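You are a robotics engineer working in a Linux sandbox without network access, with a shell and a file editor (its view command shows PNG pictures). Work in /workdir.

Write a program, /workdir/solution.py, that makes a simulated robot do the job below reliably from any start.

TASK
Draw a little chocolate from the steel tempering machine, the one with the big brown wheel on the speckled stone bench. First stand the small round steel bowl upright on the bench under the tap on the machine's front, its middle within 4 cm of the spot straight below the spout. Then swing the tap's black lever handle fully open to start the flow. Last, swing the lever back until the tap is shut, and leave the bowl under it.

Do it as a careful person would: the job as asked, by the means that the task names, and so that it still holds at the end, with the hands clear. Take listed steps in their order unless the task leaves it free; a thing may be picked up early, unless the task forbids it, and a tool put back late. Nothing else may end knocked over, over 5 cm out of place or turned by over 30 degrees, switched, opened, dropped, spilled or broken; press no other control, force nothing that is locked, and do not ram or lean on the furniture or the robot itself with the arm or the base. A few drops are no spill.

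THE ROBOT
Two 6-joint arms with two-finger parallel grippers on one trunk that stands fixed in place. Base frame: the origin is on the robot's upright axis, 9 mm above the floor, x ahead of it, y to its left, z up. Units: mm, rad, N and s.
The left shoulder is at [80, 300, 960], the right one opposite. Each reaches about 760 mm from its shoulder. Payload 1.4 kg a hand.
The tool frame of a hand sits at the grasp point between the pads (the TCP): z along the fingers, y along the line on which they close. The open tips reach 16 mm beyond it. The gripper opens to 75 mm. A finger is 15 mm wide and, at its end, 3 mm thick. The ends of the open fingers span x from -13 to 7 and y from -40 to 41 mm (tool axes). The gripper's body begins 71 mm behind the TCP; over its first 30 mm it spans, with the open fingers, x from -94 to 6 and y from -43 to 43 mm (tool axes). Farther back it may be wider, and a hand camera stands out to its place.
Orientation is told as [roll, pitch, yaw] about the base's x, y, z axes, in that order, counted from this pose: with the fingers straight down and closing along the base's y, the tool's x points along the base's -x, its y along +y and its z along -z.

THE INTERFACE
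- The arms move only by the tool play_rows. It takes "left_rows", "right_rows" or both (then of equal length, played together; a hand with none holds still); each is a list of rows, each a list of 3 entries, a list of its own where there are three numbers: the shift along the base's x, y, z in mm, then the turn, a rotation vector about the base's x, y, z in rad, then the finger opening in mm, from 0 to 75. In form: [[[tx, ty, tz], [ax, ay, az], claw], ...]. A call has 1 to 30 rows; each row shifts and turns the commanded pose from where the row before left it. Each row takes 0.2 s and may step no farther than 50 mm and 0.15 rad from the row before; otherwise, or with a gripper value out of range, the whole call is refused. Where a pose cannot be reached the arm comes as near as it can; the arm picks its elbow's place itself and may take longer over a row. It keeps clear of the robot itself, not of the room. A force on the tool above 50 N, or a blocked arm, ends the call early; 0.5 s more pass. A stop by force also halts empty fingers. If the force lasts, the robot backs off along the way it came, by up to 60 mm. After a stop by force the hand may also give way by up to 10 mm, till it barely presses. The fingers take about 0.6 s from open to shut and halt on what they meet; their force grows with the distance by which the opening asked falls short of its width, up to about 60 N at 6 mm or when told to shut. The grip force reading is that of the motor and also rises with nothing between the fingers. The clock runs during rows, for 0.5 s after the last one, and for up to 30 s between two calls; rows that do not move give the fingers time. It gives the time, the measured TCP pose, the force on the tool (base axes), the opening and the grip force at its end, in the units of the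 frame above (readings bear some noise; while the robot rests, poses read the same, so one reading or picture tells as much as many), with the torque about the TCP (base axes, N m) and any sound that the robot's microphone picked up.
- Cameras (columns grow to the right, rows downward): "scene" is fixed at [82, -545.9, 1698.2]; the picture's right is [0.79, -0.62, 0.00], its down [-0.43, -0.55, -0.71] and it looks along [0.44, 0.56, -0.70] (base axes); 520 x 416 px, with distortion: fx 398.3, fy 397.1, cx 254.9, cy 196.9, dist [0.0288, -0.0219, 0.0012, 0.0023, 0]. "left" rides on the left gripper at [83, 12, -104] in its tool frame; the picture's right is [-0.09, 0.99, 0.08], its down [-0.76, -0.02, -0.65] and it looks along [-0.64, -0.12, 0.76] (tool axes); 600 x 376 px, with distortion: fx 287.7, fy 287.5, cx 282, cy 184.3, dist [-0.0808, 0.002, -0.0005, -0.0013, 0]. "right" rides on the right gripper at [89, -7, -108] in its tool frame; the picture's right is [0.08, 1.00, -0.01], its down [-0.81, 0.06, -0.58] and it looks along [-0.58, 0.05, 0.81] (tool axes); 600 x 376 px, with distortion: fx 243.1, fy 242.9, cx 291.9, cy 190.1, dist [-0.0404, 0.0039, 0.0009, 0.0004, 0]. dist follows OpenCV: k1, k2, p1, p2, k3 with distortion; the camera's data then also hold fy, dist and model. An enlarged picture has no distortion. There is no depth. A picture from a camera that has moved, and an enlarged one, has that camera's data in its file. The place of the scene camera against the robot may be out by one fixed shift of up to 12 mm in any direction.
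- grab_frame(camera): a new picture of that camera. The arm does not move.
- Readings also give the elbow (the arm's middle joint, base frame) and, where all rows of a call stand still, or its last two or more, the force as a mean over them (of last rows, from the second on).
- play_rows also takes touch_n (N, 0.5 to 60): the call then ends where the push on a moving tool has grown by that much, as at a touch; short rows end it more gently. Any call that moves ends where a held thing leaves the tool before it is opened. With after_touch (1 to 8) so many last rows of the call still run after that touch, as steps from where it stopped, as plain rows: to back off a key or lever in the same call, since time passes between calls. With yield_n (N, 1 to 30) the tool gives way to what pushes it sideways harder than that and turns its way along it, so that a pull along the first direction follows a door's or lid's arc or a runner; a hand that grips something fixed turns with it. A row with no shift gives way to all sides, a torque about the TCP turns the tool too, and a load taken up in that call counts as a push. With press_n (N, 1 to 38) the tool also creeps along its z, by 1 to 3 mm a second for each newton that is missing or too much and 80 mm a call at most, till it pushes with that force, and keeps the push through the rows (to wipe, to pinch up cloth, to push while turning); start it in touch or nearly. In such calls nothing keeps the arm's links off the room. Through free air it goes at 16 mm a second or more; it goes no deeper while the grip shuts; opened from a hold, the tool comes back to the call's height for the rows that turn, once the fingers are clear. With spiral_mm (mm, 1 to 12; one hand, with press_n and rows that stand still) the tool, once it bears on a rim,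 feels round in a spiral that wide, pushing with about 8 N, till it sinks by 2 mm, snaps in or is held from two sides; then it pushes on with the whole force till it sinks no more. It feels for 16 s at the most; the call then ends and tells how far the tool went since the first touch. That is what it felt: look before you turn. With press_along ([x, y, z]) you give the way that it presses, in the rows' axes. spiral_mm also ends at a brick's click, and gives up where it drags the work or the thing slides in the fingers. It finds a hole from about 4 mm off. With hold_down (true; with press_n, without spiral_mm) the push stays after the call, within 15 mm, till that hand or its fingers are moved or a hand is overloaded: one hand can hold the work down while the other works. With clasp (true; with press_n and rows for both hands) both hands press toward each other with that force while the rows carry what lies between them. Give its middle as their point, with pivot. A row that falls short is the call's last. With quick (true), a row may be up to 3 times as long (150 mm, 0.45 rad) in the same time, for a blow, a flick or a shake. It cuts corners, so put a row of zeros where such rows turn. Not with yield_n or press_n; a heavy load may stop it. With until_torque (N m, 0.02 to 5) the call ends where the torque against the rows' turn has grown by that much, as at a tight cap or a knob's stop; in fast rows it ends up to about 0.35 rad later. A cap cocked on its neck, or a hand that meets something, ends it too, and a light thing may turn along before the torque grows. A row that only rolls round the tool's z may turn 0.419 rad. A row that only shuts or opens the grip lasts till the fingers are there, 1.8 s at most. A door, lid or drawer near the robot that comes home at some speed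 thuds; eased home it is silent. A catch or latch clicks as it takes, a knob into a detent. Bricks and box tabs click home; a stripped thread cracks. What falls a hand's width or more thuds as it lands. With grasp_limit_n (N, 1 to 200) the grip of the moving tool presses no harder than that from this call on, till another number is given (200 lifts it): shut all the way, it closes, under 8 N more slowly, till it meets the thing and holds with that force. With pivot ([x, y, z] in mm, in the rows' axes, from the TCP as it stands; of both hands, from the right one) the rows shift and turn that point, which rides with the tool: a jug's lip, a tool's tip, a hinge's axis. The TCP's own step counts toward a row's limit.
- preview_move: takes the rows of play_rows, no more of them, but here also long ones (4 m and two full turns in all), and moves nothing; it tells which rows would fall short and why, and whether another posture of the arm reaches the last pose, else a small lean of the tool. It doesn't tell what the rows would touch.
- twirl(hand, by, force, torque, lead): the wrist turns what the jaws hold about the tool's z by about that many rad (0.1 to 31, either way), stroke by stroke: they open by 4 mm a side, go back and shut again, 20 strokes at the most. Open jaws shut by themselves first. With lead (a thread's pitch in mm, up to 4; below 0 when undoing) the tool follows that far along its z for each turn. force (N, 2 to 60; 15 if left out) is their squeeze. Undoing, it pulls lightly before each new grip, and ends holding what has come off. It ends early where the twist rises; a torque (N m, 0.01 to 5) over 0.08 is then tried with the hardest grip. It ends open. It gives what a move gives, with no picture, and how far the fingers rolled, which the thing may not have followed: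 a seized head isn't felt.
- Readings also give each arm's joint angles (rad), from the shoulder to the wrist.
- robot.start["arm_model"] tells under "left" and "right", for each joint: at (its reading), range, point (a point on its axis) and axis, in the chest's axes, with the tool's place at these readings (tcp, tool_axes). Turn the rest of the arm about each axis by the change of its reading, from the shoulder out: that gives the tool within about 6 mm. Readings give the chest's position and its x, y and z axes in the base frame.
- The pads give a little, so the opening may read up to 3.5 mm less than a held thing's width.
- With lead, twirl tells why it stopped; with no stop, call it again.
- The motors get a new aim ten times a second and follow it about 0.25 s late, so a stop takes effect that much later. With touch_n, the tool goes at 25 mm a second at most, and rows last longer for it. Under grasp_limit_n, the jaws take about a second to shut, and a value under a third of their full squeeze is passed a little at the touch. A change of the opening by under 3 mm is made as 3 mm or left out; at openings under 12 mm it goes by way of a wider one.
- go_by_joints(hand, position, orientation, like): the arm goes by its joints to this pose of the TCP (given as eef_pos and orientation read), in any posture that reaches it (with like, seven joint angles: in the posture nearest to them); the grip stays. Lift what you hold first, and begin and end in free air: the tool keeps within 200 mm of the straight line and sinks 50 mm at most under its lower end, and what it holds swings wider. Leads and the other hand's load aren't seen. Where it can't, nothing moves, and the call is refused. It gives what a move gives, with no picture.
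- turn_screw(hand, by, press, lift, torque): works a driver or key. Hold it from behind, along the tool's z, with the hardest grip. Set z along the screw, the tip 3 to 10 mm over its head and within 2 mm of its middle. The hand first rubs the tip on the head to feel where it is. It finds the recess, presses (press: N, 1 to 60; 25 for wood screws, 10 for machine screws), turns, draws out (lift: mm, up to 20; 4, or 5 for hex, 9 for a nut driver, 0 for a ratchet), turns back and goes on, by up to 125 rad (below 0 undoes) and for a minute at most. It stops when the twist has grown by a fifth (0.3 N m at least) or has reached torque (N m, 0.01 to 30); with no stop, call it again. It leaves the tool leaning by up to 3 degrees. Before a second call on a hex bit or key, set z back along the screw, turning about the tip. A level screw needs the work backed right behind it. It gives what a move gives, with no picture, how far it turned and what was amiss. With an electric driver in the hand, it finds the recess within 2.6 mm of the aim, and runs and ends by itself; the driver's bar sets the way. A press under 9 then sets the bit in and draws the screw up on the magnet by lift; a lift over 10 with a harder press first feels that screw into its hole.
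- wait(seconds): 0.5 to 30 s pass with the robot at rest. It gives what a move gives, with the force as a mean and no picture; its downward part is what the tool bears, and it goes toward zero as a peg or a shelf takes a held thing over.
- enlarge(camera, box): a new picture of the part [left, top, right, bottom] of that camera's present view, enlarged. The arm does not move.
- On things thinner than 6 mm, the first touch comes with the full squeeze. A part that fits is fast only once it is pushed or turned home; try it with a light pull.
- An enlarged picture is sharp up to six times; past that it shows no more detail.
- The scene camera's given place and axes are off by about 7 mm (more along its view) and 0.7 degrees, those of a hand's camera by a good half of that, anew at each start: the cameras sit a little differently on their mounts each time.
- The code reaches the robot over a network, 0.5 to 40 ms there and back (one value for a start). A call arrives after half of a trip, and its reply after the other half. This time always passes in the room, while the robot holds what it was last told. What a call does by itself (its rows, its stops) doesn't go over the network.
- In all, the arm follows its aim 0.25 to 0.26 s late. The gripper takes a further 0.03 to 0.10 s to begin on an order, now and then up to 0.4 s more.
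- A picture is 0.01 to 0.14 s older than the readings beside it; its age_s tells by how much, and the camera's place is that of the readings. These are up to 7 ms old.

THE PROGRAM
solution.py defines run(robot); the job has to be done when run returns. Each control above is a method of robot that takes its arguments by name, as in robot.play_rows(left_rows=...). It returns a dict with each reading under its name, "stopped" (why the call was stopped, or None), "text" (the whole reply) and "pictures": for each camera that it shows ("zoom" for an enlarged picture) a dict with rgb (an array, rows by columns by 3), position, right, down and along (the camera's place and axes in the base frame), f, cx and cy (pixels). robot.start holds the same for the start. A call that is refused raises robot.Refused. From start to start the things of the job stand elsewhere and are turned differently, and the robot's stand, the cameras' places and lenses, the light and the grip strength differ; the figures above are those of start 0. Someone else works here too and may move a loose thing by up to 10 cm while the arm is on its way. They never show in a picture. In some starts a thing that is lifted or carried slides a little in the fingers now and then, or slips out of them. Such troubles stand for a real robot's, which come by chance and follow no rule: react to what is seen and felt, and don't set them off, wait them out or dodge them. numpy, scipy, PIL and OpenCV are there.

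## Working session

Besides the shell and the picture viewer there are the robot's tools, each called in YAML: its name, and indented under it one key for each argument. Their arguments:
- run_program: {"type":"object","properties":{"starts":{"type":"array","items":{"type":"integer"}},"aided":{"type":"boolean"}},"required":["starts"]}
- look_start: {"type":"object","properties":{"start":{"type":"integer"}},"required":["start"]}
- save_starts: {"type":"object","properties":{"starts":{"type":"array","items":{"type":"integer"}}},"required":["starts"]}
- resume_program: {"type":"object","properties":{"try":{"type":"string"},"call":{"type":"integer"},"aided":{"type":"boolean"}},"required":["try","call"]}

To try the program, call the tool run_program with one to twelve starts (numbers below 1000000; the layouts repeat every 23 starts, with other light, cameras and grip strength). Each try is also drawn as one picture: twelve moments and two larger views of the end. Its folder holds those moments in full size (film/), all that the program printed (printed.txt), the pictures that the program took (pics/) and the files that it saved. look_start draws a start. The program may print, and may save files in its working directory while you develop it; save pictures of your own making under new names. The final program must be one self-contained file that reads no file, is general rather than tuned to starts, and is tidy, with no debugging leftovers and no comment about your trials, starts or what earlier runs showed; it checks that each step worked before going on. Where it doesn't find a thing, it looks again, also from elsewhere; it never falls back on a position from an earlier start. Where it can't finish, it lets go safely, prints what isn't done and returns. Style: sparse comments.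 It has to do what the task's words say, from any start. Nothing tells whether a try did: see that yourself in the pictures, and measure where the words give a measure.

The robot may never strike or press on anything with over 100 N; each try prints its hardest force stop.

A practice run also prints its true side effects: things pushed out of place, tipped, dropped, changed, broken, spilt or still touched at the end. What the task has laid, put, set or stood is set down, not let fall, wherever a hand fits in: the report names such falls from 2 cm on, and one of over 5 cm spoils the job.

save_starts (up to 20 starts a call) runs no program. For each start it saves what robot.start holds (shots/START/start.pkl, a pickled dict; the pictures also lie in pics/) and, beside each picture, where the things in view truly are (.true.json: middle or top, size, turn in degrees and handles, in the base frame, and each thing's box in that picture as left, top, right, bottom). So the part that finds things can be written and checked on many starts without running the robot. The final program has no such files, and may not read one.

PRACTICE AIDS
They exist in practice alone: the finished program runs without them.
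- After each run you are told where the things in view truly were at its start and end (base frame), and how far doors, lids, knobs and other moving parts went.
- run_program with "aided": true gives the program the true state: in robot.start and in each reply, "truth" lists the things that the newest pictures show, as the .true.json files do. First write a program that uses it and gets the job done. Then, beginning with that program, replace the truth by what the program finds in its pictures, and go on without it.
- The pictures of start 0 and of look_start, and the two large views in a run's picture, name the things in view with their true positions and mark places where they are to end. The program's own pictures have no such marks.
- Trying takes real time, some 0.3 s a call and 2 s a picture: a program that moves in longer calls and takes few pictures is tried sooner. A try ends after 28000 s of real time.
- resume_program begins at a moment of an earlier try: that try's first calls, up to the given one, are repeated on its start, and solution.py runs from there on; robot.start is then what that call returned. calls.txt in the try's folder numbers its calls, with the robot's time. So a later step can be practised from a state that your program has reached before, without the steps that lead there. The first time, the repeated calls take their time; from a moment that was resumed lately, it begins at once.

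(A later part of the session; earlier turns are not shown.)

View /workdir/tmp/m0.png

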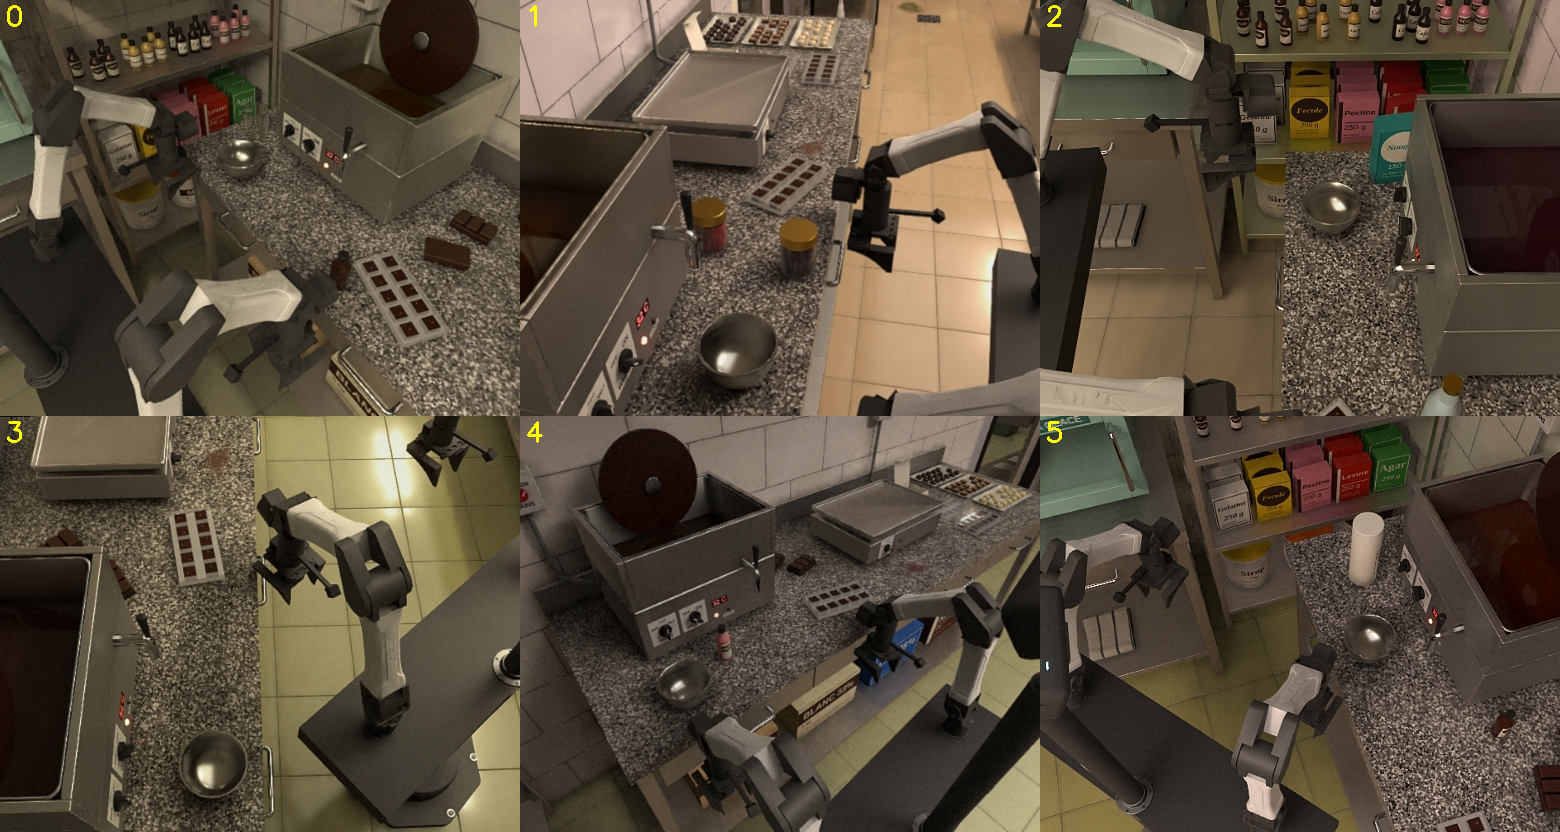

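View /workdir/tmp/m1.png

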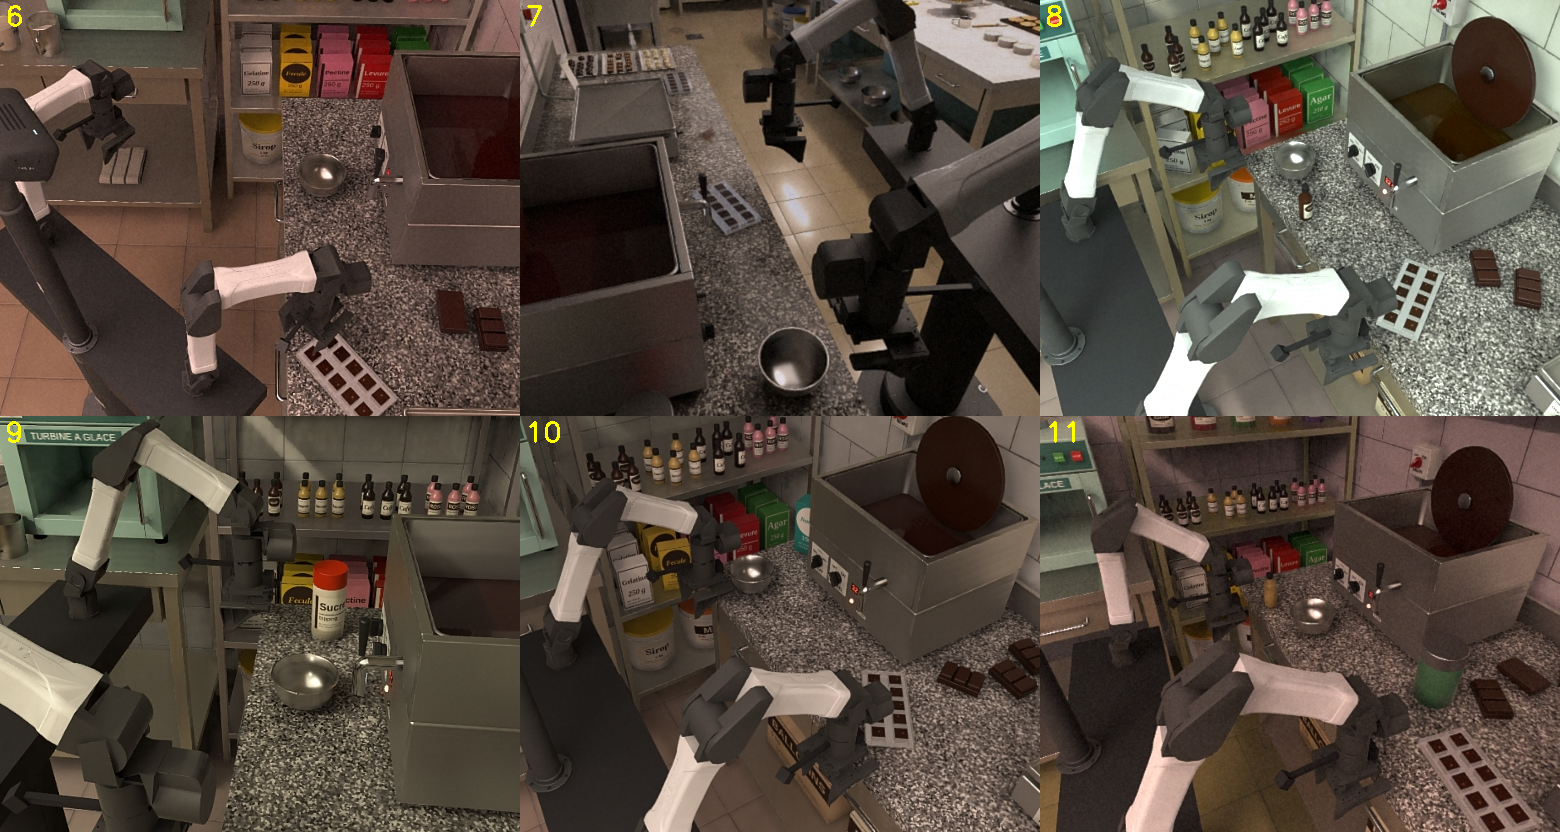

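View /workdir/tmp/m2.png

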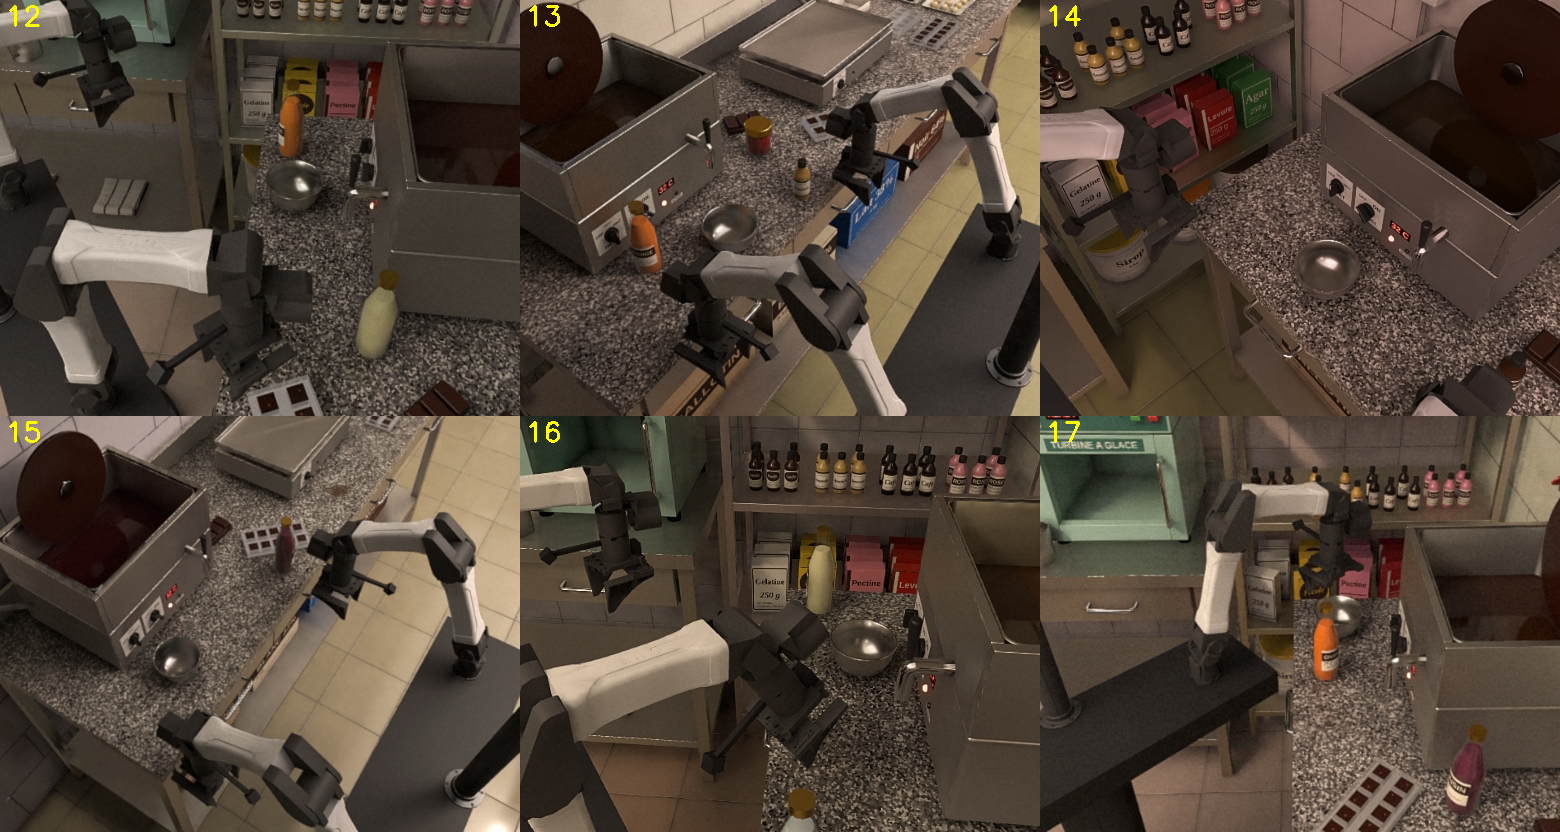

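save_starts:
  starts: [20,21,22,23,24,25,26,27,28,29,30,31,40,46,48,50,52,53,63,69]

```text
shots/20: start.pkl, pics/000_scene.true.json, pics/000_right.true.json, pics/000_left.true.json
shots/21: start.pkl, pics/000_scene.true.json, pics/000_right.true.json, pics/000_left.true.json
shots/22: start.pkl, pics/000_scene.true.json, pics/000_right.true.json, pics/000_left.true.json
shots/23: start.pkl, pics/000_scene.true.json, pics/000_right.true.json, pics/000_left.true.json
shots/24: start.pkl, pics/000_scene.true.json, pics/000_right.true.json, pics/000_left.true.json
shots/25: start.pkl, 
shots/26: start.pkl, pics/000_scene.true.json, pics/000_right.true.json, pics/000_left.true.json
shots/27: start.pkl, pics/000_scene.true.json, pics/000_right.true.json, pics/000_left.true.json
shots/28: start.pkl, pics/000_scene.true.json, pics/000_right.true.json, pics/000_left.true.json
shots/29: start.pkl, 
shots/30: start.pkl, 
shots/31: start.pkl, pics/000_scene.true.json, pics/000_right.true.json, pics/000_left.true.json
shots/40: start.pkl, pics/000_scene.true.json, pics/000_right.true.json, pics/000_left.true.json
shots/46: start.pkl, pics/000_scene.true.json, pics/000_right.true.json, pics/000_left.true.json
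shots/48: start.pkl, 
shots/50: start.pkl, pics/000_scene.true.json, pics/000_right.true.json, pics/000_left.true.json
shots/52: start.pkl, 
shots/53: start.pkl, 
shots/63: start.pkl, pics/000_scene.true.json, pics/000_right.true.json, pics/000_left.true.json
shots/69: start.pkl, pics/000_scene.true.json, pics/000_right.true.json, pics/000_left.true.json
```

```bash
cd /workdir; which gcc g++ cc clang tcc rustc go; python3 --version; python3 -c "
import pkgutil;print([m.name for m in pkgutil.iter_modules() if 'site-packages' in str(m.module_finder) or 'dist-packages' in str(m.module_finder)])"; free -g; lscpu | egrep 'Model name|Flags' | cut -c1-200; df -h . | tail -1
cat > tmp/mont.py <<'E'
import pickle,cv2,numpy as np,json,os,sys
ims=[]
for s in map(int,sys.argv[1:]):
    d=pickle.load(open(f'shots/{s}/start.pkl','rb'))
    p=d['pictures']['scene']
    im=p['rgb'][:,:,::-1].copy()
    print(s,s%23,p['position'],p['f'], d['left_eef_pos'],d['left_orientation'],d['right_eef_pos'],d['right_orientation'])
    f=f'shots/{s}/pics/000_scene.true.json'
    if os.path.exists(f):
        print('     ',[(t['name'][-14:],t.get('centre',t.get('top')),t.get('size')) for t in json.load(open(f))['things'] if 'moves' not in t and 'block' not in t['name']])
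    cv2.putText(im,str(s),(5,25),0,0.9,(0,255,255),2)
    ims.append(im)
while len(ims)%3:ims.append(np.zeros_like(ims[0]))
cv2.imwrite(f'tmp/m.png',np.vstack([np.hstack(ims[i:i+3]) for i in range(0,len(ims),3)]))
E
python3 tmp/mont.py 20 21 22 23 46 69 40 63 27
```

```text
Python 3.13.15
['OpenGL', 'PIL', 'absl', 'etils', 'fsspec', 'glfw', 'importlib_resources', 'mujoco', 'numpy', 'scipy', 'typing_extensions', 'zipp']
               total        used        free      shared  buff/cache   available
Mem:               3           0           3           0           0           3
Swap:              0           0           0
/dev/vda        252G  1.5G   80G   2% /
20 20 [-425.2  577.  2241.5] 574.5 [85.8, 553.2, 995.8] [0.021, -0.002, 0.001] [400.7, -300.8, 889.8] [-0.007, -0.012, 0.005]
      [('ganache bowl', [457.0, 431.0, 929.0], [112.0, 112.0, 60.0]), ('ingredient box', [270.0, 607.0, 989.0], [105.0, 44.0, 181.0])]
21 21 [ 147.7  587.4 1636.8] 365.5 [396.3, 303.0, 885.3] [0.007, 0.003, 0.0] [397.3, -300.7, 884.2] [0.007, -0.002, 0.0]
      [('ganache bowl', [613.0, -56.0, 952.0], [123.0, 123.0, 62.0]), (' chocolate tap', [685.0, -168.0, 921.0], [103.0, 103.0]), ('ingredient box', [591.0, -399.0, 1009.0], [116.0, 52.0, 176.0]), ('tea caddy', [628.0, 207.0, 998.0], [94.0, 94.0, 154.0]), ('hocolate mould', [615.0, -606.0, 931.0], [205.0, 103.0, 21.0]), ('extract bottle', [702.0, 95.0, 978.0], [39.0, 39.0, 115.0])]
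22 22 [  65.6 -709.4 1768.4] 536.8 [393.8, 300.5, 891.5] [-0.007, 0.012, 0.0] [300.4, -242.5, 874.6] [0.005, -0.009, 0.007]
      [('ganache bowl', [566.0, -272.0, 1023.0], [125.0, 125.0, 67.0]), (' chocolate tap', [557.0, -408.0, 990.0], [104.0, 104.0]), ('jam jar', [434.0, -518.0, 1039.0], [73.0, 73.0, 99.0]), ('jam jar', [714.0, -179.0, 1039.0], [73.0, 73.0, 99.0])]
23 0 [  28.  -888.4 1864.9] 568.8 [396.2, 301.5, 884.5] [0.005, 0.004, -0.004] [306.4, -302.1, 884.1] [-0.005, -0.003, 0.0]
      [('ganache bowl', [603.0, 186.0, 955.0], [124.0, 124.0, 63.0]), (' chocolate tap', [679.0, -103.0, 924.0], [104.0, 104.0]), ('extract bottle', [536.0, -261.0, 978.0], [43.0, 43.0, 109.0]), ('hocolate mould', [611.0, -367.0, 934.0], [207.0, 104.0, 21.0]), ('tumbler', [749.0, 299.0, 971.0], [83.0, 81.0, 95.0])]
46 0 [  85.9 -528.6 1716. ] 381.7 [396.6, 300.2, 885.0] [0.005, 0.0, -0.009] [306.4, -299.0, 884.4] [0.007, -0.003, 0.005]
      [('ganache bowl', [603.0, 186.0, 955.0], [124.0, 124.0, 63.0]), (' chocolate tap', [679.0, -103.0, 924.0], [104.0, 104.0]), ('extract bottle', [536.0, -261.0, 978.0], [43.0, 43.0, 109.0]), ('hocolate mould', [611.0, -367.0, 934.0], [207.0, 104.0, 21.0]), ('tumbler', [749.0, 299.0, 971.0], [83.0, 81.0, 95.0])]
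69 0 [ 195.9  669.4 1613.8] 374.0 [396.4, 301.5, 884.5] [0.006, 0.003, -0.003] [306.5, -302.3, 884.2] [-0.005, -0.003, 0.0]
      [('ganache bowl', [603.0, 186.0, 955.0], [124.0, 124.0, 63.0]), (' chocolate tap', [679.0, -103.0, 924.0], [104.0, 104.0]), ('extract bottle', [536.0, -261.0, 978.0], [43.0, 43.0, 109.0]), ('hocolate mould', [611.0, -367.0, 934.0], [207.0, 104.0, 21.0]), ('tumbler', [749.0, 299.0, 971.0], [83.0, 81.0, 95.0])]
40 17 [ 889.4  110.3 1969.8] 574.5 [85.8, 636.5, 986.4] [0.005, 0.005, 0.001] [397.7, -297.7, 883.9] [0.009, -0.003, 0.009]
      [('ganache bowl', [188.0, 603.0, 938.0], [116.0, 116.0, 61.0]), (' chocolate tap', [482.0, 439.0, 908.0], [97.0, 97.0]), ('drink bottle', [285.0, 472.0, 1002.0], [56.0, 53.0, 187.0]), ('ruit puree tub', [291.0, 802.0, 963.0], [95.0, 95.0, 111.0]), ('extract bottle', [-215.0, 902.0, 1011.0], [35.0, 35.0, 106.0]), ('extract bottle', [-154.0, 1008.0, 1011.0], [35.0, 35.0, 106.0]), ('extract bottle', [-300.0, 863.0, 1011.0], [35.0, 35.0, 106.0])]
63 17 [ 960.8 -271.5 1739.1] 552.1 [86.0, 636.7, 986.5] [0.007, 0.004, 0.002] [397.9, -297.4, 884.1] [0.009, -0.003, 0.009]
      [('ganache bowl', [188.0, 603.0, 938.0], [116.0, 116.0, 61.0]), (' chocolate tap', [482.0, 439.0, 908.0], [97.0, 97.0]), ('drink bottle', [285.0, 472.0, 1002.0], [56.0, 53.0, 187.0]), ('ruit puree tub', [291.0, 802.0, 963.0], [95.0, 95.0, 111.0]), ('extract bottle', [-215.0, 902.0, 1011.0], [35.0, 35.0, 106.0]), ('extract bottle', [-154.0, 1008.0, 1011.0], [35.0, 35.0, 106.0]), ('extract bottle', [-300.0, 863.0, 1011.0], [35.0, 35.0, 106.0])]
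27 4 [ 328.8  517.2 1951.2] 438.1 [306.6, 298.2, 885.1] [-0.005, -0.005, -0.009] [306.5, -297.5, 884.3] [0.009, -0.003, 0.011]
      [('ganache bowl', [559.0, 253.0, 1040.0], [129.0, 129.0, 68.0]), (' chocolate tap', [627.0, -51.0, 1006.0], [107.0, 107.0]), ('hocolate mould', [555.0, -333.0, 1017.0], [214.0, 107.0, 22.0]), ('extract bottle', [607.0, 99.0, 1066.0], [38.0, 38.0, 120.0])]which: no gcc in (/usr/local/sbin:/usr/local/bin:/usr/sbin:/usr/bin:/sbin:/bin)
which: no g++ in (/usr/local/sbin:/usr/local/bin:/usr/sbin:/usr/bin:/sbin:/bin)
which: no cc in (/usr/local/sbin:/usr/local/bin:/usr/sbin:/usr/bin:/sbin:/bin)
which: no clang in (/usr/local/sbin:/usr/local/bin:/usr/sbin:/usr/bin:/sbin:/bin)
which: no tcc in (/usr/local/sbin:/usr/local/bin:/usr/sbin:/usr/bin:/sbin:/bin)
which: no rustc in (/usr/local/sbin:/usr/local/bin:/usr/sbin:/usr/bin:/sbin:/bin)
which: no go in (/usr/local/sbin:/usr/local/bin:/usr/sbin:/usr/bin:/sbin:/bin)
bash: lscpu: command not found
```

View /workdir/tmp/m.png

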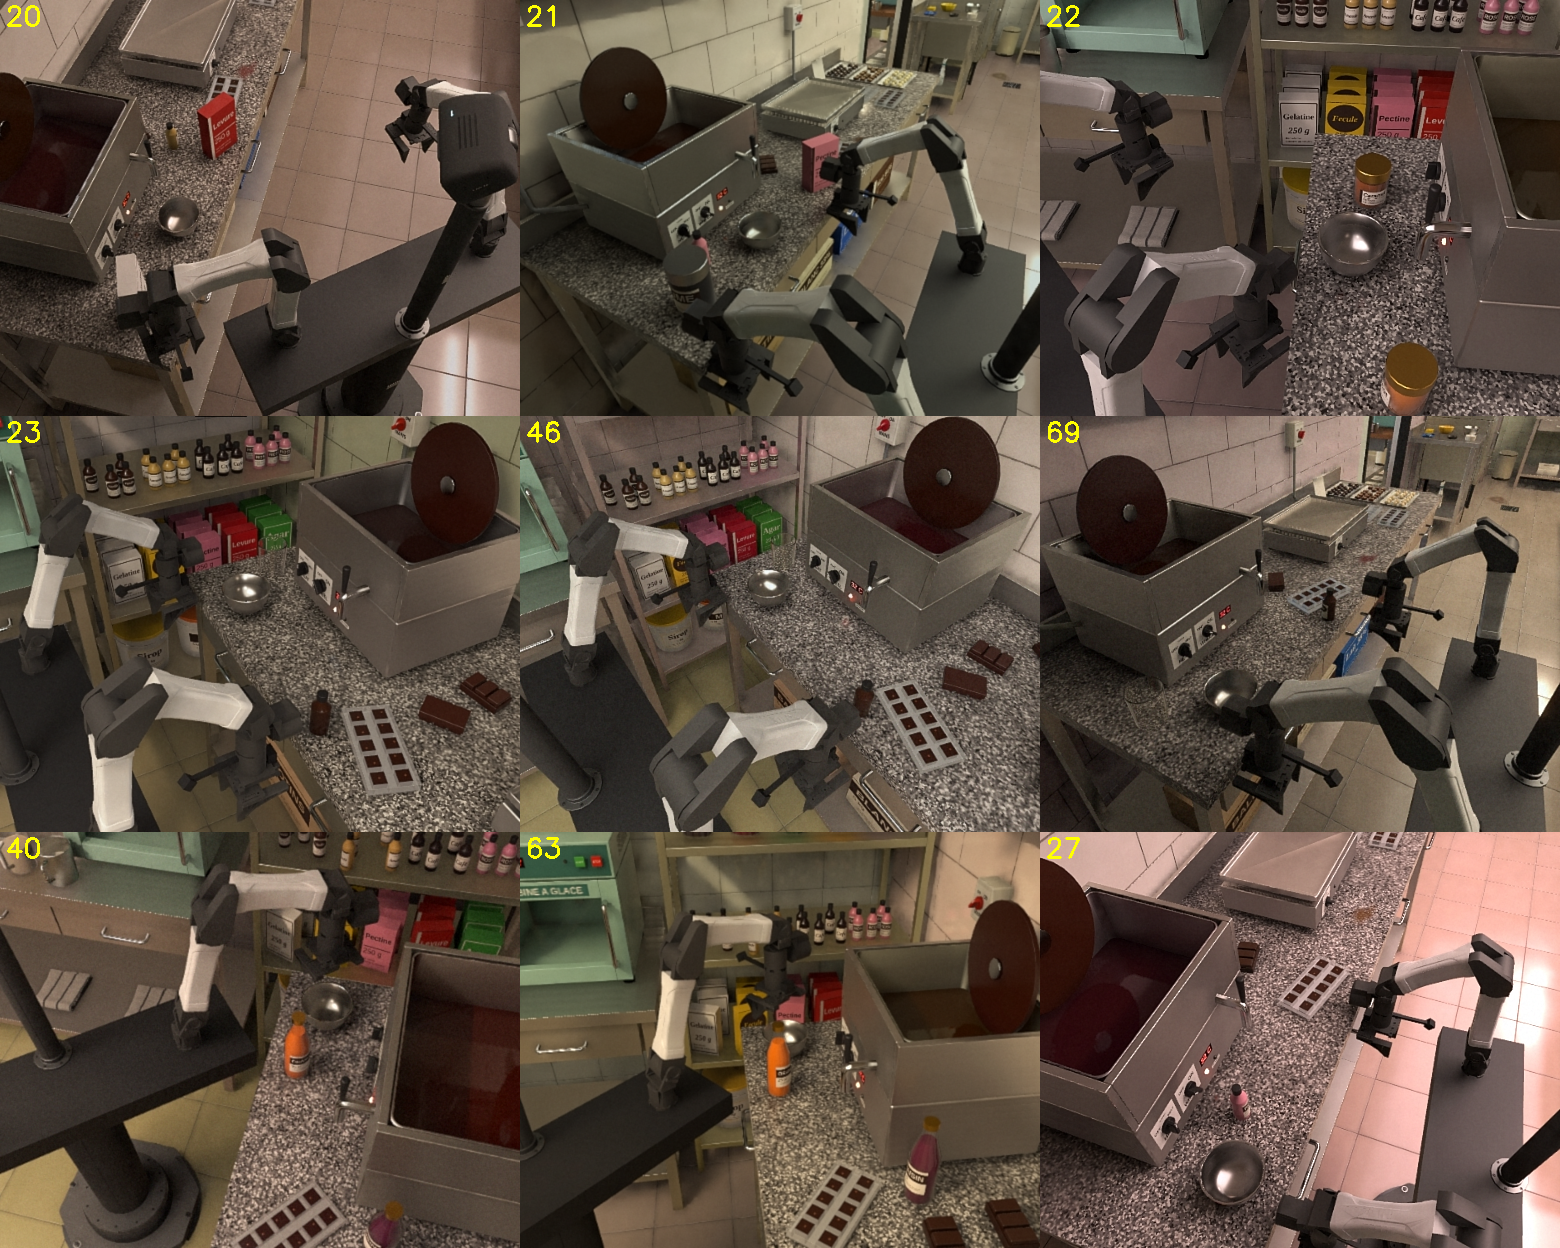

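```bash
cd /workdir; cat > solution.py <<'E'
import numpy as np, time, os, pickle, sys
def show(r,h='left'):
    print(r['t'],r['stopped'],r[h+'_eef_pos'],r[h+'_orientation'],r[h+'_force'],r[h+'_joint angles'],list(r.get('pictures',{}).keys()))
def run(robot):
    print(os.getcwd(), os.listdir('.'), os.path.exists('/workdir/tmp'), os.cpu_count(), sys.version)
    print([a for a in dir(robot) if not a.startswith('_')])
    s=robot.start
    print(s['truth'])
    t=time.time()
    for box in ([305,110,392,180],[200,125,287,195],[205,255,355,395],[260,60,460,230]):
        r=robot.enlarge(camera='scene',box=box)
        print(r['text'],{k:(v if k!='rgb' else v.shape) for k,v in r['pictures']['zoom'].items()},time.time()-t)
    r=robot.play_rows(left_rows=[[[-10,0,30],[0,0,0],75]]*8); show(r); print(r['text'],time.time()-t)
    r=robot.play_rows(left_rows=[[[0,0,0],[0,0,0],75]]*2); show(r); print(time.time()-t)
    r=robot.play_rows(left_rows=[[[0,0,0],[0,0,0],75]]*2); show(r); print(time.time()-t)
    r=robot.play_rows(left_rows=[[[20,-15,25],[0,-0.1,0],75]]*7); show(r); print(time.time()-t)
    r=robot.play_rows(left_rows=[[[0,0,0],[0,0,-0.1],75]]*4); show(r); print(time.time()-t)
    r=robot.grab_frame(camera='left'); print(r['text'],time.time()-t)
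    r=robot.enlarge(camera='left',box=[0,0,600,376]); print(r['text'],r['pictures']['zoom']['rgb'].shape,time.time()-t)
    r=robot.enlarge(camera='left',box=[100,0,400,188]); print(r['text'],r['pictures']['zoom']['rgb'].shape,time.time()-t)
    r=robot.enlarge(camera='left',box=[100,0,300,200]); print(r['text'],r['pictures']['zoom']['rgb'].shape,time.time()-t)
    r=robot.preview_move(left_rows=[[[200,-300,-200],[0,0,0],75]]); print(r)
    r=robot.grab_frame(camera='scene')
E
```

```text
(no output)
```

run_program:
  starts: [0]
  aided: true

```text
start 0: the program ran to its end; ended at 6 s after 15 calls; force stops 0; side effects: none; picture: runs/004_start0/film.png
truly, at the start (base frame, mm): ganache bowl middle [603.0, 186.0, 955.0], turned 77.0 degrees; spot under the chocolate tap top [679.0, -103.0, 924.0], turned -93.0 degrees; chocolate tempering machine tap middle [689.0, -104.0, 1166.0], turned to 0.0 degrees (shut 0.0, open 50.0); extract bottle middle [536.0, -261.0, 978.0], turned 116.0 degrees; filled chocolate mould middle [611.0, -367.0, 934.0], turned 68.0 degrees; tumbler middle [749.0, 299.0, 971.0], turned -176.0 degrees; chocolate bench first drawer middle [686.0, 76.0, 794.0], slid to 0.0 (shut 0.0, open 365.0); chocolate bench second drawer middle [658.0, -437.0, 794.0], slid to 0.0 (shut 0.0, open 365.0); chocolate tempering machine heat dial middle [754.0, 152.0, 1017.0], turned to 60.0 degrees (shut 0.0, open 120.0); chocolate tempering machine wheel switch middle [750.0, 64.0, 1017.0], turned to 0.0 degrees (shut 0.0, open 90.0)
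truly, at the end (base frame, mm): ganache bowl middle [603.0, 186.0, 955.0], turned 77.0 degrees; spot under the chocolate tap top [679.0, -103.0, 924.0], turned -93.0 degrees; chocolate tempering machine tap middle [689.0, -104.0, 1166.0], turned to 0.0 degrees (shut 0.0, open 50.0); extract bottle middle [536.0, -261.0, 978.0], turned 116.0 degrees; filled chocolate mould middle [611.0, -367.0, 934.0], turned 68.0 degrees; tumbler middle [749.0, 299.0, 971.0], turned -176.0 degrees; chocolate bench second drawer middle [658.0, -437.0, 794.0], slid to 0.0 (shut 0.0, open 365.0); chocolate tempering machine heat dial middle [754.0, 152.0, 1017.0], turned to 60.0 degrees (shut 0.0, open 120.0); chocolate tempering machine wheel switch middle [750.0, 64.0, 1017.0], turned to 0.0 degrees (shut 0.0, open 90.0)
truly, parts that move: chocolate tempering machine tap turns from 0 (shut) to 50 (open) degrees: 0 at the start, 0 to 0 on the way, 0 at the end; chocolate bench first drawer slides from 0 (shut) to 365 (open) mm: 0 at the start, 0 to 0 on the way, 0 at the end; chocolate bench second drawer slides from 0 (shut) to 365 (open) mm: 0 at the start, 0 to 0 on the way, 0 at the end; chocolate tempering machine heat dial turns from 0 (shut) to 120 (open) degrees: 60 at the start, 60 to 60 on the way, 60 at the end; chocolate tempering machine wheel switch turns from 0 (shut) to 90 (open) degrees: 0 at the start, 0 to 0 on the way, 0 at the end
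.5, -0.4, 3.6] [0.079, 0.255, 0.0, 1.22, 1.532, 1.532, -0.318] []
7.201523065567017
taken 8.095591306686401
0.80 times; it has an f, cx and cy of its own (377, 600, 3) 8.615492582321167
1.86 times; it has an f, cx and cy of its own (377, 600, 3) 9.106847763061523
1.75 times; it has an f, cx and cy of its own (377, 600, 3) 9.527956485748291
{'stopped': None, 'text': 'left hand would fall short: row 1 (row 1: joint 4 at its end (1 is at the shoulder); short by 170.0 mm and 0.0 rad; no clear posture reaches the last pose from here; it does with the tool turned by [-0.209, -0.489, 0.0] rad about the base axes)', 'left hand would fall short': 'row 1 (row 1: joint 4 at its end (1 is at the shoulder); short by 170.0 mm and 0.0 rad; no clear posture reaches the last pose from here; it does with the tool turned by [-0.209, -0.489, 0.0] rad about the base axes)', 'truth': [{'name': 'ganache bowl', 'centre': [603.0, 186.0, 955.0], 'size': [124.0, 124.0, 63.0], 'yaw': 77.0, 'tilt': 0, 'foot_top_z': [924.0, 986.0]}, {'name': 'spot under the chocolate tap', 'top': [679.0, -103.0, 924.0], 'size': [104.0, 104.0], 'yaw': -93.0}, {'name': 'chocolate tempering machine tap', 'centre': [689.0, -104.0, 1166.0], 'handles': [[689.0, -104.0, 1172.0]], 'moves': 'turns', 'axis': [-0.05, -1.0, 0.0], 'pivot': [689.0, -104.0, 1128.0], 'now': 0.0, 'shut_open': [0.0, 50.0]}, {'name': 'extract bottle', 'centre': [536.0, -261.0, 978.0], 'size': [43.0, 43.0, 109.0], 'yaw': 116.0, 'tilt': 0, 'foot_top_z': [924.0, 1032.0]}, {'name': 'filled chocolate mould', 'centre': [611.0, -367.0, 934.0], 'size': [207.0, 104.0, 21.0], 'yaw': 68.0, 'tilt': 0, 'foot_top_z': [924.0, 944.0]}, {'name': 'tumbler', 'centre': [749.0, 299.0, 971.0], 'size': [83.0, 81.0, 95.0], 'yaw': -176.0, 'tilt': 0, 'foot_top_z': [924.0, 1019.0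]}, {'name': 'chocolate bench second drawer', 'centre': [658.0, -437.0, 794.0], 'handles': [[458.0, -426.0, 813.0]], 'moves': 'slides', 'axis': [-1.0, 0.05, 0.0], 'now': 0.0, 'shut_open': [0.0, 365.0]}, {'name': 'chocolate tempering machine heat dial', 'centre': [754.0, 152.0, 1017.0], 'handles': [[746.0, 153.0, 1017.0]], 'moves': 'turns', 'axis': [1.0, -0.05, 0.0], 'pivot': [765.0, 152.0, 1017.0], 'now': 60.0, 'shut_open': [0.0, 120.0]}, {'name': 'chocolate tempering machine wheel switch', 'centre': [750.0, 64.0, 1017.0], 'handles': [[742.0, 65.0, 1017.0]], 'moves': 'turns', 'axis': [1.0, -0.05, 0.0], 'pivot': [760.0, 64.0, 1017.0], 'now': 0.0, 'shut_open': [0.0, 90.0]}], 'pictures': {}}
```

```bash
cd /workdir; ls -R runs/004_start0; cut -c1-600 runs/004_start0/printed.txt; cat runs/004_start0/calls.txt | cut -c1-200
```

```text
runs/004_start0:
calls.txt
film
film.png
pics
printed.txt
solution.py

runs/004_start0/film:
00_0s.png
01_0s.png
02_6s.png
03_6s.png
04_6s.png
05_6s.png
06_6s.png
07_6s.png
08_6s.png
09_6s.png
10_6s.png
11_6s.png

runs/004_start0/pics:
000_left.json
000_left.png
000_right.json
000_right.png
000_scene.json
000_scene.png
001_zoom.json
001_zoom.png
002_zoom.json
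002_zoom.png
003_zoom.json
003_zoom.png
004_zoom.json
004_zoom.png
011_left.json
011_left.png
012_zoom.json
012_zoom.png
013_zoom.json
013_zoom.png
014_zoom.json
014_zoom.png
016_scene.json
016_scene.png
/workdir/runs/004_start0 ['.link', 'solution.py', 'printed.txt', 'pics'] True 2 3.13.15 (main, Aug  5 2026, 12:25:43) [GCC 15.3.0]
['Refused', 'start']
[{'name': 'ganache bowl', 'centre': [603.0, 186.0, 955.0], 'size': [124.0, 124.0, 63.0], 'yaw': 77.0, 'tilt': 0, 'foot_top_z': [924.0, 986.0]}, {'name': 'spot under the chocolate tap', 'top': [679.0, -103.0, 924.0], 'size': [104.0, 104.0], 'yaw': -93.0}, {'name': 'chocolate tempering machine tap', 'centre': [689.0, -104.0, 1166.0], 'handles': [[689.0, -104.0, 1172.0]], 'moves': 'turns', 'axis': [-0.05, -1.0, 0.0], 'pivot': [689.0, -104.0, 1128.0], 'now': 0.0, 'shut_open': [0.0, 50.0]}, {'name': 'extract bottle', 'centre': [536.0, -261.0, 978.0], 'size': [43.0, 43.0, 109.0], 'yaw': 116.0, 'tilt
5.95 times; it has an f, cx and cy of its own {'position': array([  82. , -545.9, 1698.2]), 'right': array([ 0.7875, -0.6163,  0.    ]), 'down': array([-0.4311, -0.5509, -0.7146]), 'along': array([ 0.4404,  0.5627, -0.6995]), 'f': 2370.3, 'cx': -294.4, 'cy': 517.7, 'age_s': 0.069, 'rgb': (417, 520, 3)} 0.5493593215942383
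5.94 times; it has an f, cx and cy of its own {'position': array([  82. , -545.9, 1698.2]), 'right': array([ 0.7875, -0.6163,  0.    ]), 'down': array([-0.4311, -0.5509, -0.7146]), 'along': array([ 0.4404,  0.5627, -0.6995]), 'f': 2367.4, 'cx': 327.7, 'cy': 428.7, 'age_s': 0.075, 'rgb': (417, 520, 3)} 0.9156379699707031
3.00 times; it has an f, cx and cy of its own {'position': array([  82. , -545.9, 1698.2]), 'right': array([ 0.7875, -0.6163,  0.    ]), 'down': array([-0.4311, -0.5509, -0.7146]), 'along': array([ 0.4404,  0.5627, -0.6995]), 'f': 1193.8, 'cx': 185.4, 'cy': -174.1, 'age_s': 0.082, 'rgb': (417, 520, 3)} 1.3002028465270996
2.45 times; it has an f, cx and cy of its own {'position': array([  82. , -545.9, 1698.2]), 'right': array([ 0.7875, -0.6163,  0.    ]), 'down': array([-0.4311, -0.5509, -0.7146]), 'along': array([ 0.4404,  0.5627, -0.6995]), 'f': 976.4, 'cx': 4.8, 'cy': 335.8, 'age_s': 0.079, 'rgb': (417, 520, 3)} 1.6237213611602783
1.7 None [348.4, 301.3, 1022.4] [0.005, 0.012, -0.005] [-4.0, 0.4, -4.3] [0.0, 0.26, 0.0, 1.365, 1.531, 1.576, -0.005] []
t: 1.7
left_eef_pos: [348.4, 301.3, 1022.4]
left_orientation: [0.005, 0.012, -0.005]
left_force: [-4.0, 0.4, -4.3]
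left_ft_torque: [0.01, -0.1, -0.07]
left_opening: 74.9
left_grasp_force: 0.0
left_joint angles: [0.0, 0.26, 0.0, 1.365, 1.531, 1.576, -0.005]
left_elbow: [148.0, 300.0, 1215.0]
left hand out of reach, approached as far as the arm can: row 5 (row 5: joint 4 at its end (1 is at the shoulder); short by 10.0 mm and 0.0 rad)
right_eef_pos: [306.1, -300.7, 884.4]
right_orientation: [0.007, -0.002, 0.0]
right_force: [-0.4, -1.1, -0.6]
right_ft_torque: [0.02, 0.0, -0.03]
right_opening: 74.9
right_grasp_force: 0.1
right_joint angles: [-0.007, 0.14, 0.0, 2.066, 0.934, 1.564, -0.005]
right_elbow: [117.2, -300.0, 1221.0]
left joints allow a turn about the tool's z of: [2.094, -2.094]
chest position: [-0.1, 0.0, 959.9]
chest axes: [[1.0, 0.0, 0.0], [0.0, 1.0, 0.0], [0.0, 0.0, 1.0]] 3.1698460578918457
2.6 None [348.5, 301.5, 1022.5] [0.005, 0.012, -0.005] [1.1, -0.7, -0.8] [-0.002, 0.258, 0.0, 1.365, 1.529, 1.576, -0.005] []
4.043660640716553
3.6 None [348.5, 301.5, 1022.5] [0.005, 0.012, -0.005] [0.0, 1.3, -1.2] [-0.002, 0.258, 0.0, 1.365, 1.529, 1.576, -0.005] []
4.904941082000732
4.5 None [374.2, 282.6, 1054.4] [0.005, -0.138, -0.007] [2.6, 0.3, 0.8] [0.054, 0.257, 0.0, 1.218, 1.529, 1.581, 0.047] []
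5.879040241241455
5.9 None [375.2, 282.7, 1054.1] [0.005, -0.138, -0.398] [5.5, -0.4, 3.6] [0.079, 0.255, 0.0, 1.22, 1.532, 1.532, -0.318] []
7.201523065567017
taken 8.095591306686401
0.80 times; it has an f, cx and cy of its own (377, 600, 3) 8.615492582321167
1.86 times; it has an f, cx and cy of its own (377, 600, 3) 9.106847763061523
1.75 times; it has an f, cx and cy of its own (377, 600, 3) 9.527956485748291
{'stopped': None, 'text': 'left hand would fall short: row 1 (row 1: joint 4 at its end (1 is at the shoulder); short by 170.0 mm and 0.0 rad; no clear posture reaches the last pose from here; it does with the tool turned by [-0.209, -0.489, 0.0] rad about the base axes)', 'left hand would fall short': 'row 1 (row 1: joint 4 at its end (1 is at the shoulder); short by 170.0 mm and 0.0 rad; no clear posture reaches the last pose from here; it does with the tool turned by [-0.209, -0.489, 0.0] rad about the base axes)', 'truth': [{'name': 'ganache bowl', 'centre': [603.0, 186.0, 955.0], 'size': 
1 0.1 s enlarge
2 0.1 s enlarge
3 0.1 s enlarge
4 0.2 s enlarge
5 1.7 s play_rows
6 2.6 s play_rows
7 3.6 s play_rows
8 4.5 s play_rows
9 5.9 s play_rows
10 5.9 s grab_frame
11 5.9 s enlarge
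12 6.0 s enlarge
13 6.0 s enlarge
14 6.0 s preview_move
15 6.1 s grab_frame
```

View /workdir/runs/004_start0/film.png

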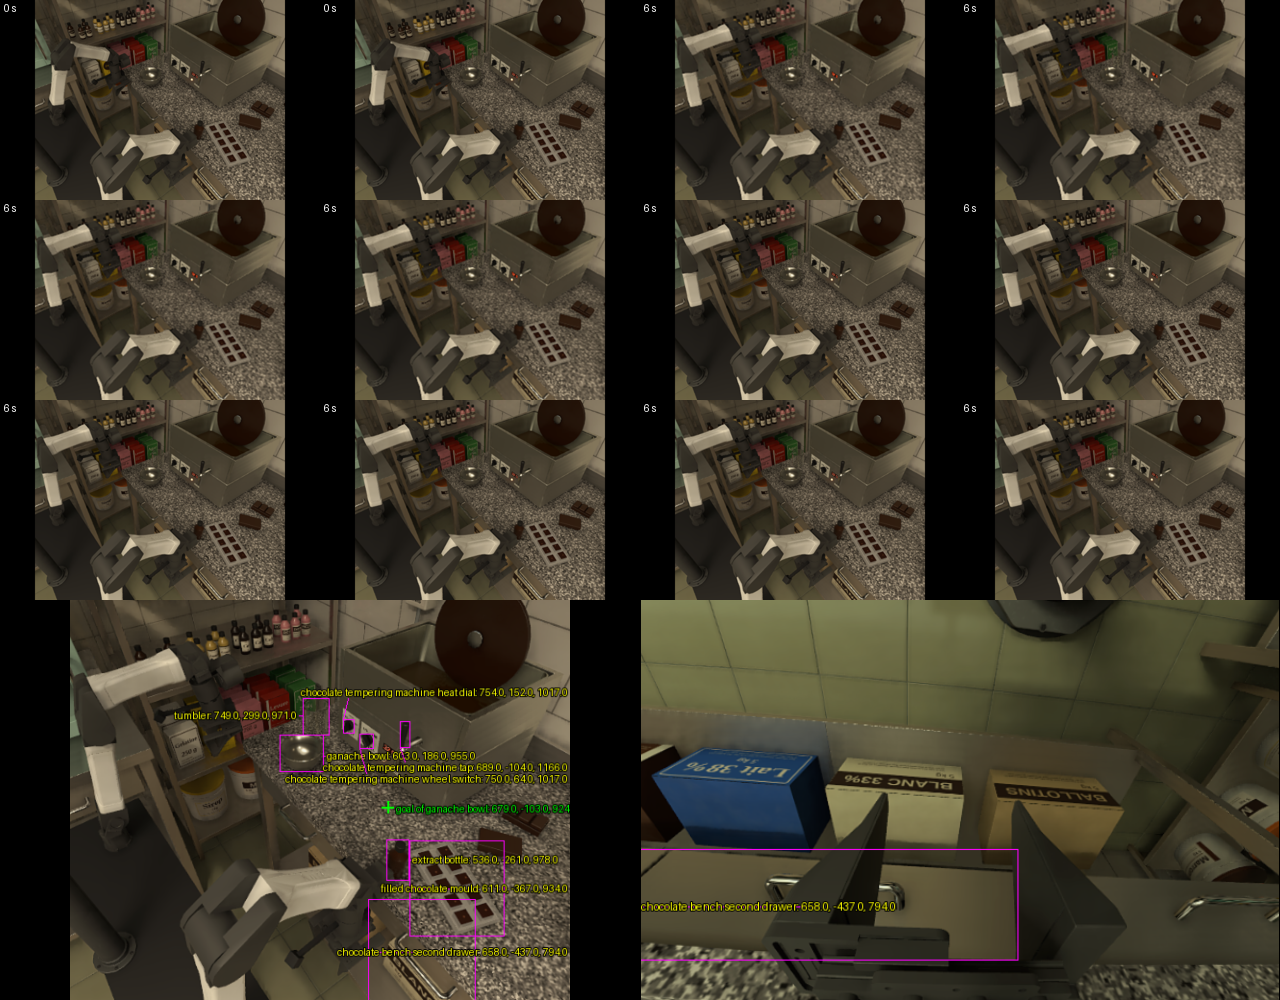

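```bash
cd /workdir; cat > tmp/tile.py <<'E'
import cv2,numpy as np,sys
def tile(ims,out,cols=3,scale=1):
    H=max(i.shape[0] for i in ims);W=max(i.shape[1] for i in ims)
    ims=[i if i.ndim==3 else cv2.cvtColor(i,cv2.COLOR_GRAY2BGR) for i in ims]
    ims=[cv2.copyMakeBorder(i,0,H-i.shape[0]+2,0,W-i.shape[1]+2,cv2.BORDER_CONSTANT) for i in ims]
    while len(ims)%cols:ims.append(np.zeros_like(ims[0]))
    m=np.vstack([np.hstack(ims[i:i+cols]) for i in range(0,len(ims),cols)])
    if scale!=1:m=cv2.resize(m,None,fx=scale,fy=scale,interpolation=cv2.INTER_AREA if scale<1 else cv2.INTER_CUBIC)
    cv2.imwrite(out,m)
if __name__=='__main__':
    tile([cv2.imread(f) for f in sys.argv[3:]],sys.argv[1],int(sys.argv[2]))
E
cd runs/004_start0/pics; python3 ../../../tmp/tile.py /workdir/tmp/a.png 3 00[1-4]_zoom.png 011_left.png 01[2-4]_zoom.png 016_scene.png
```

```text
(no output)
```

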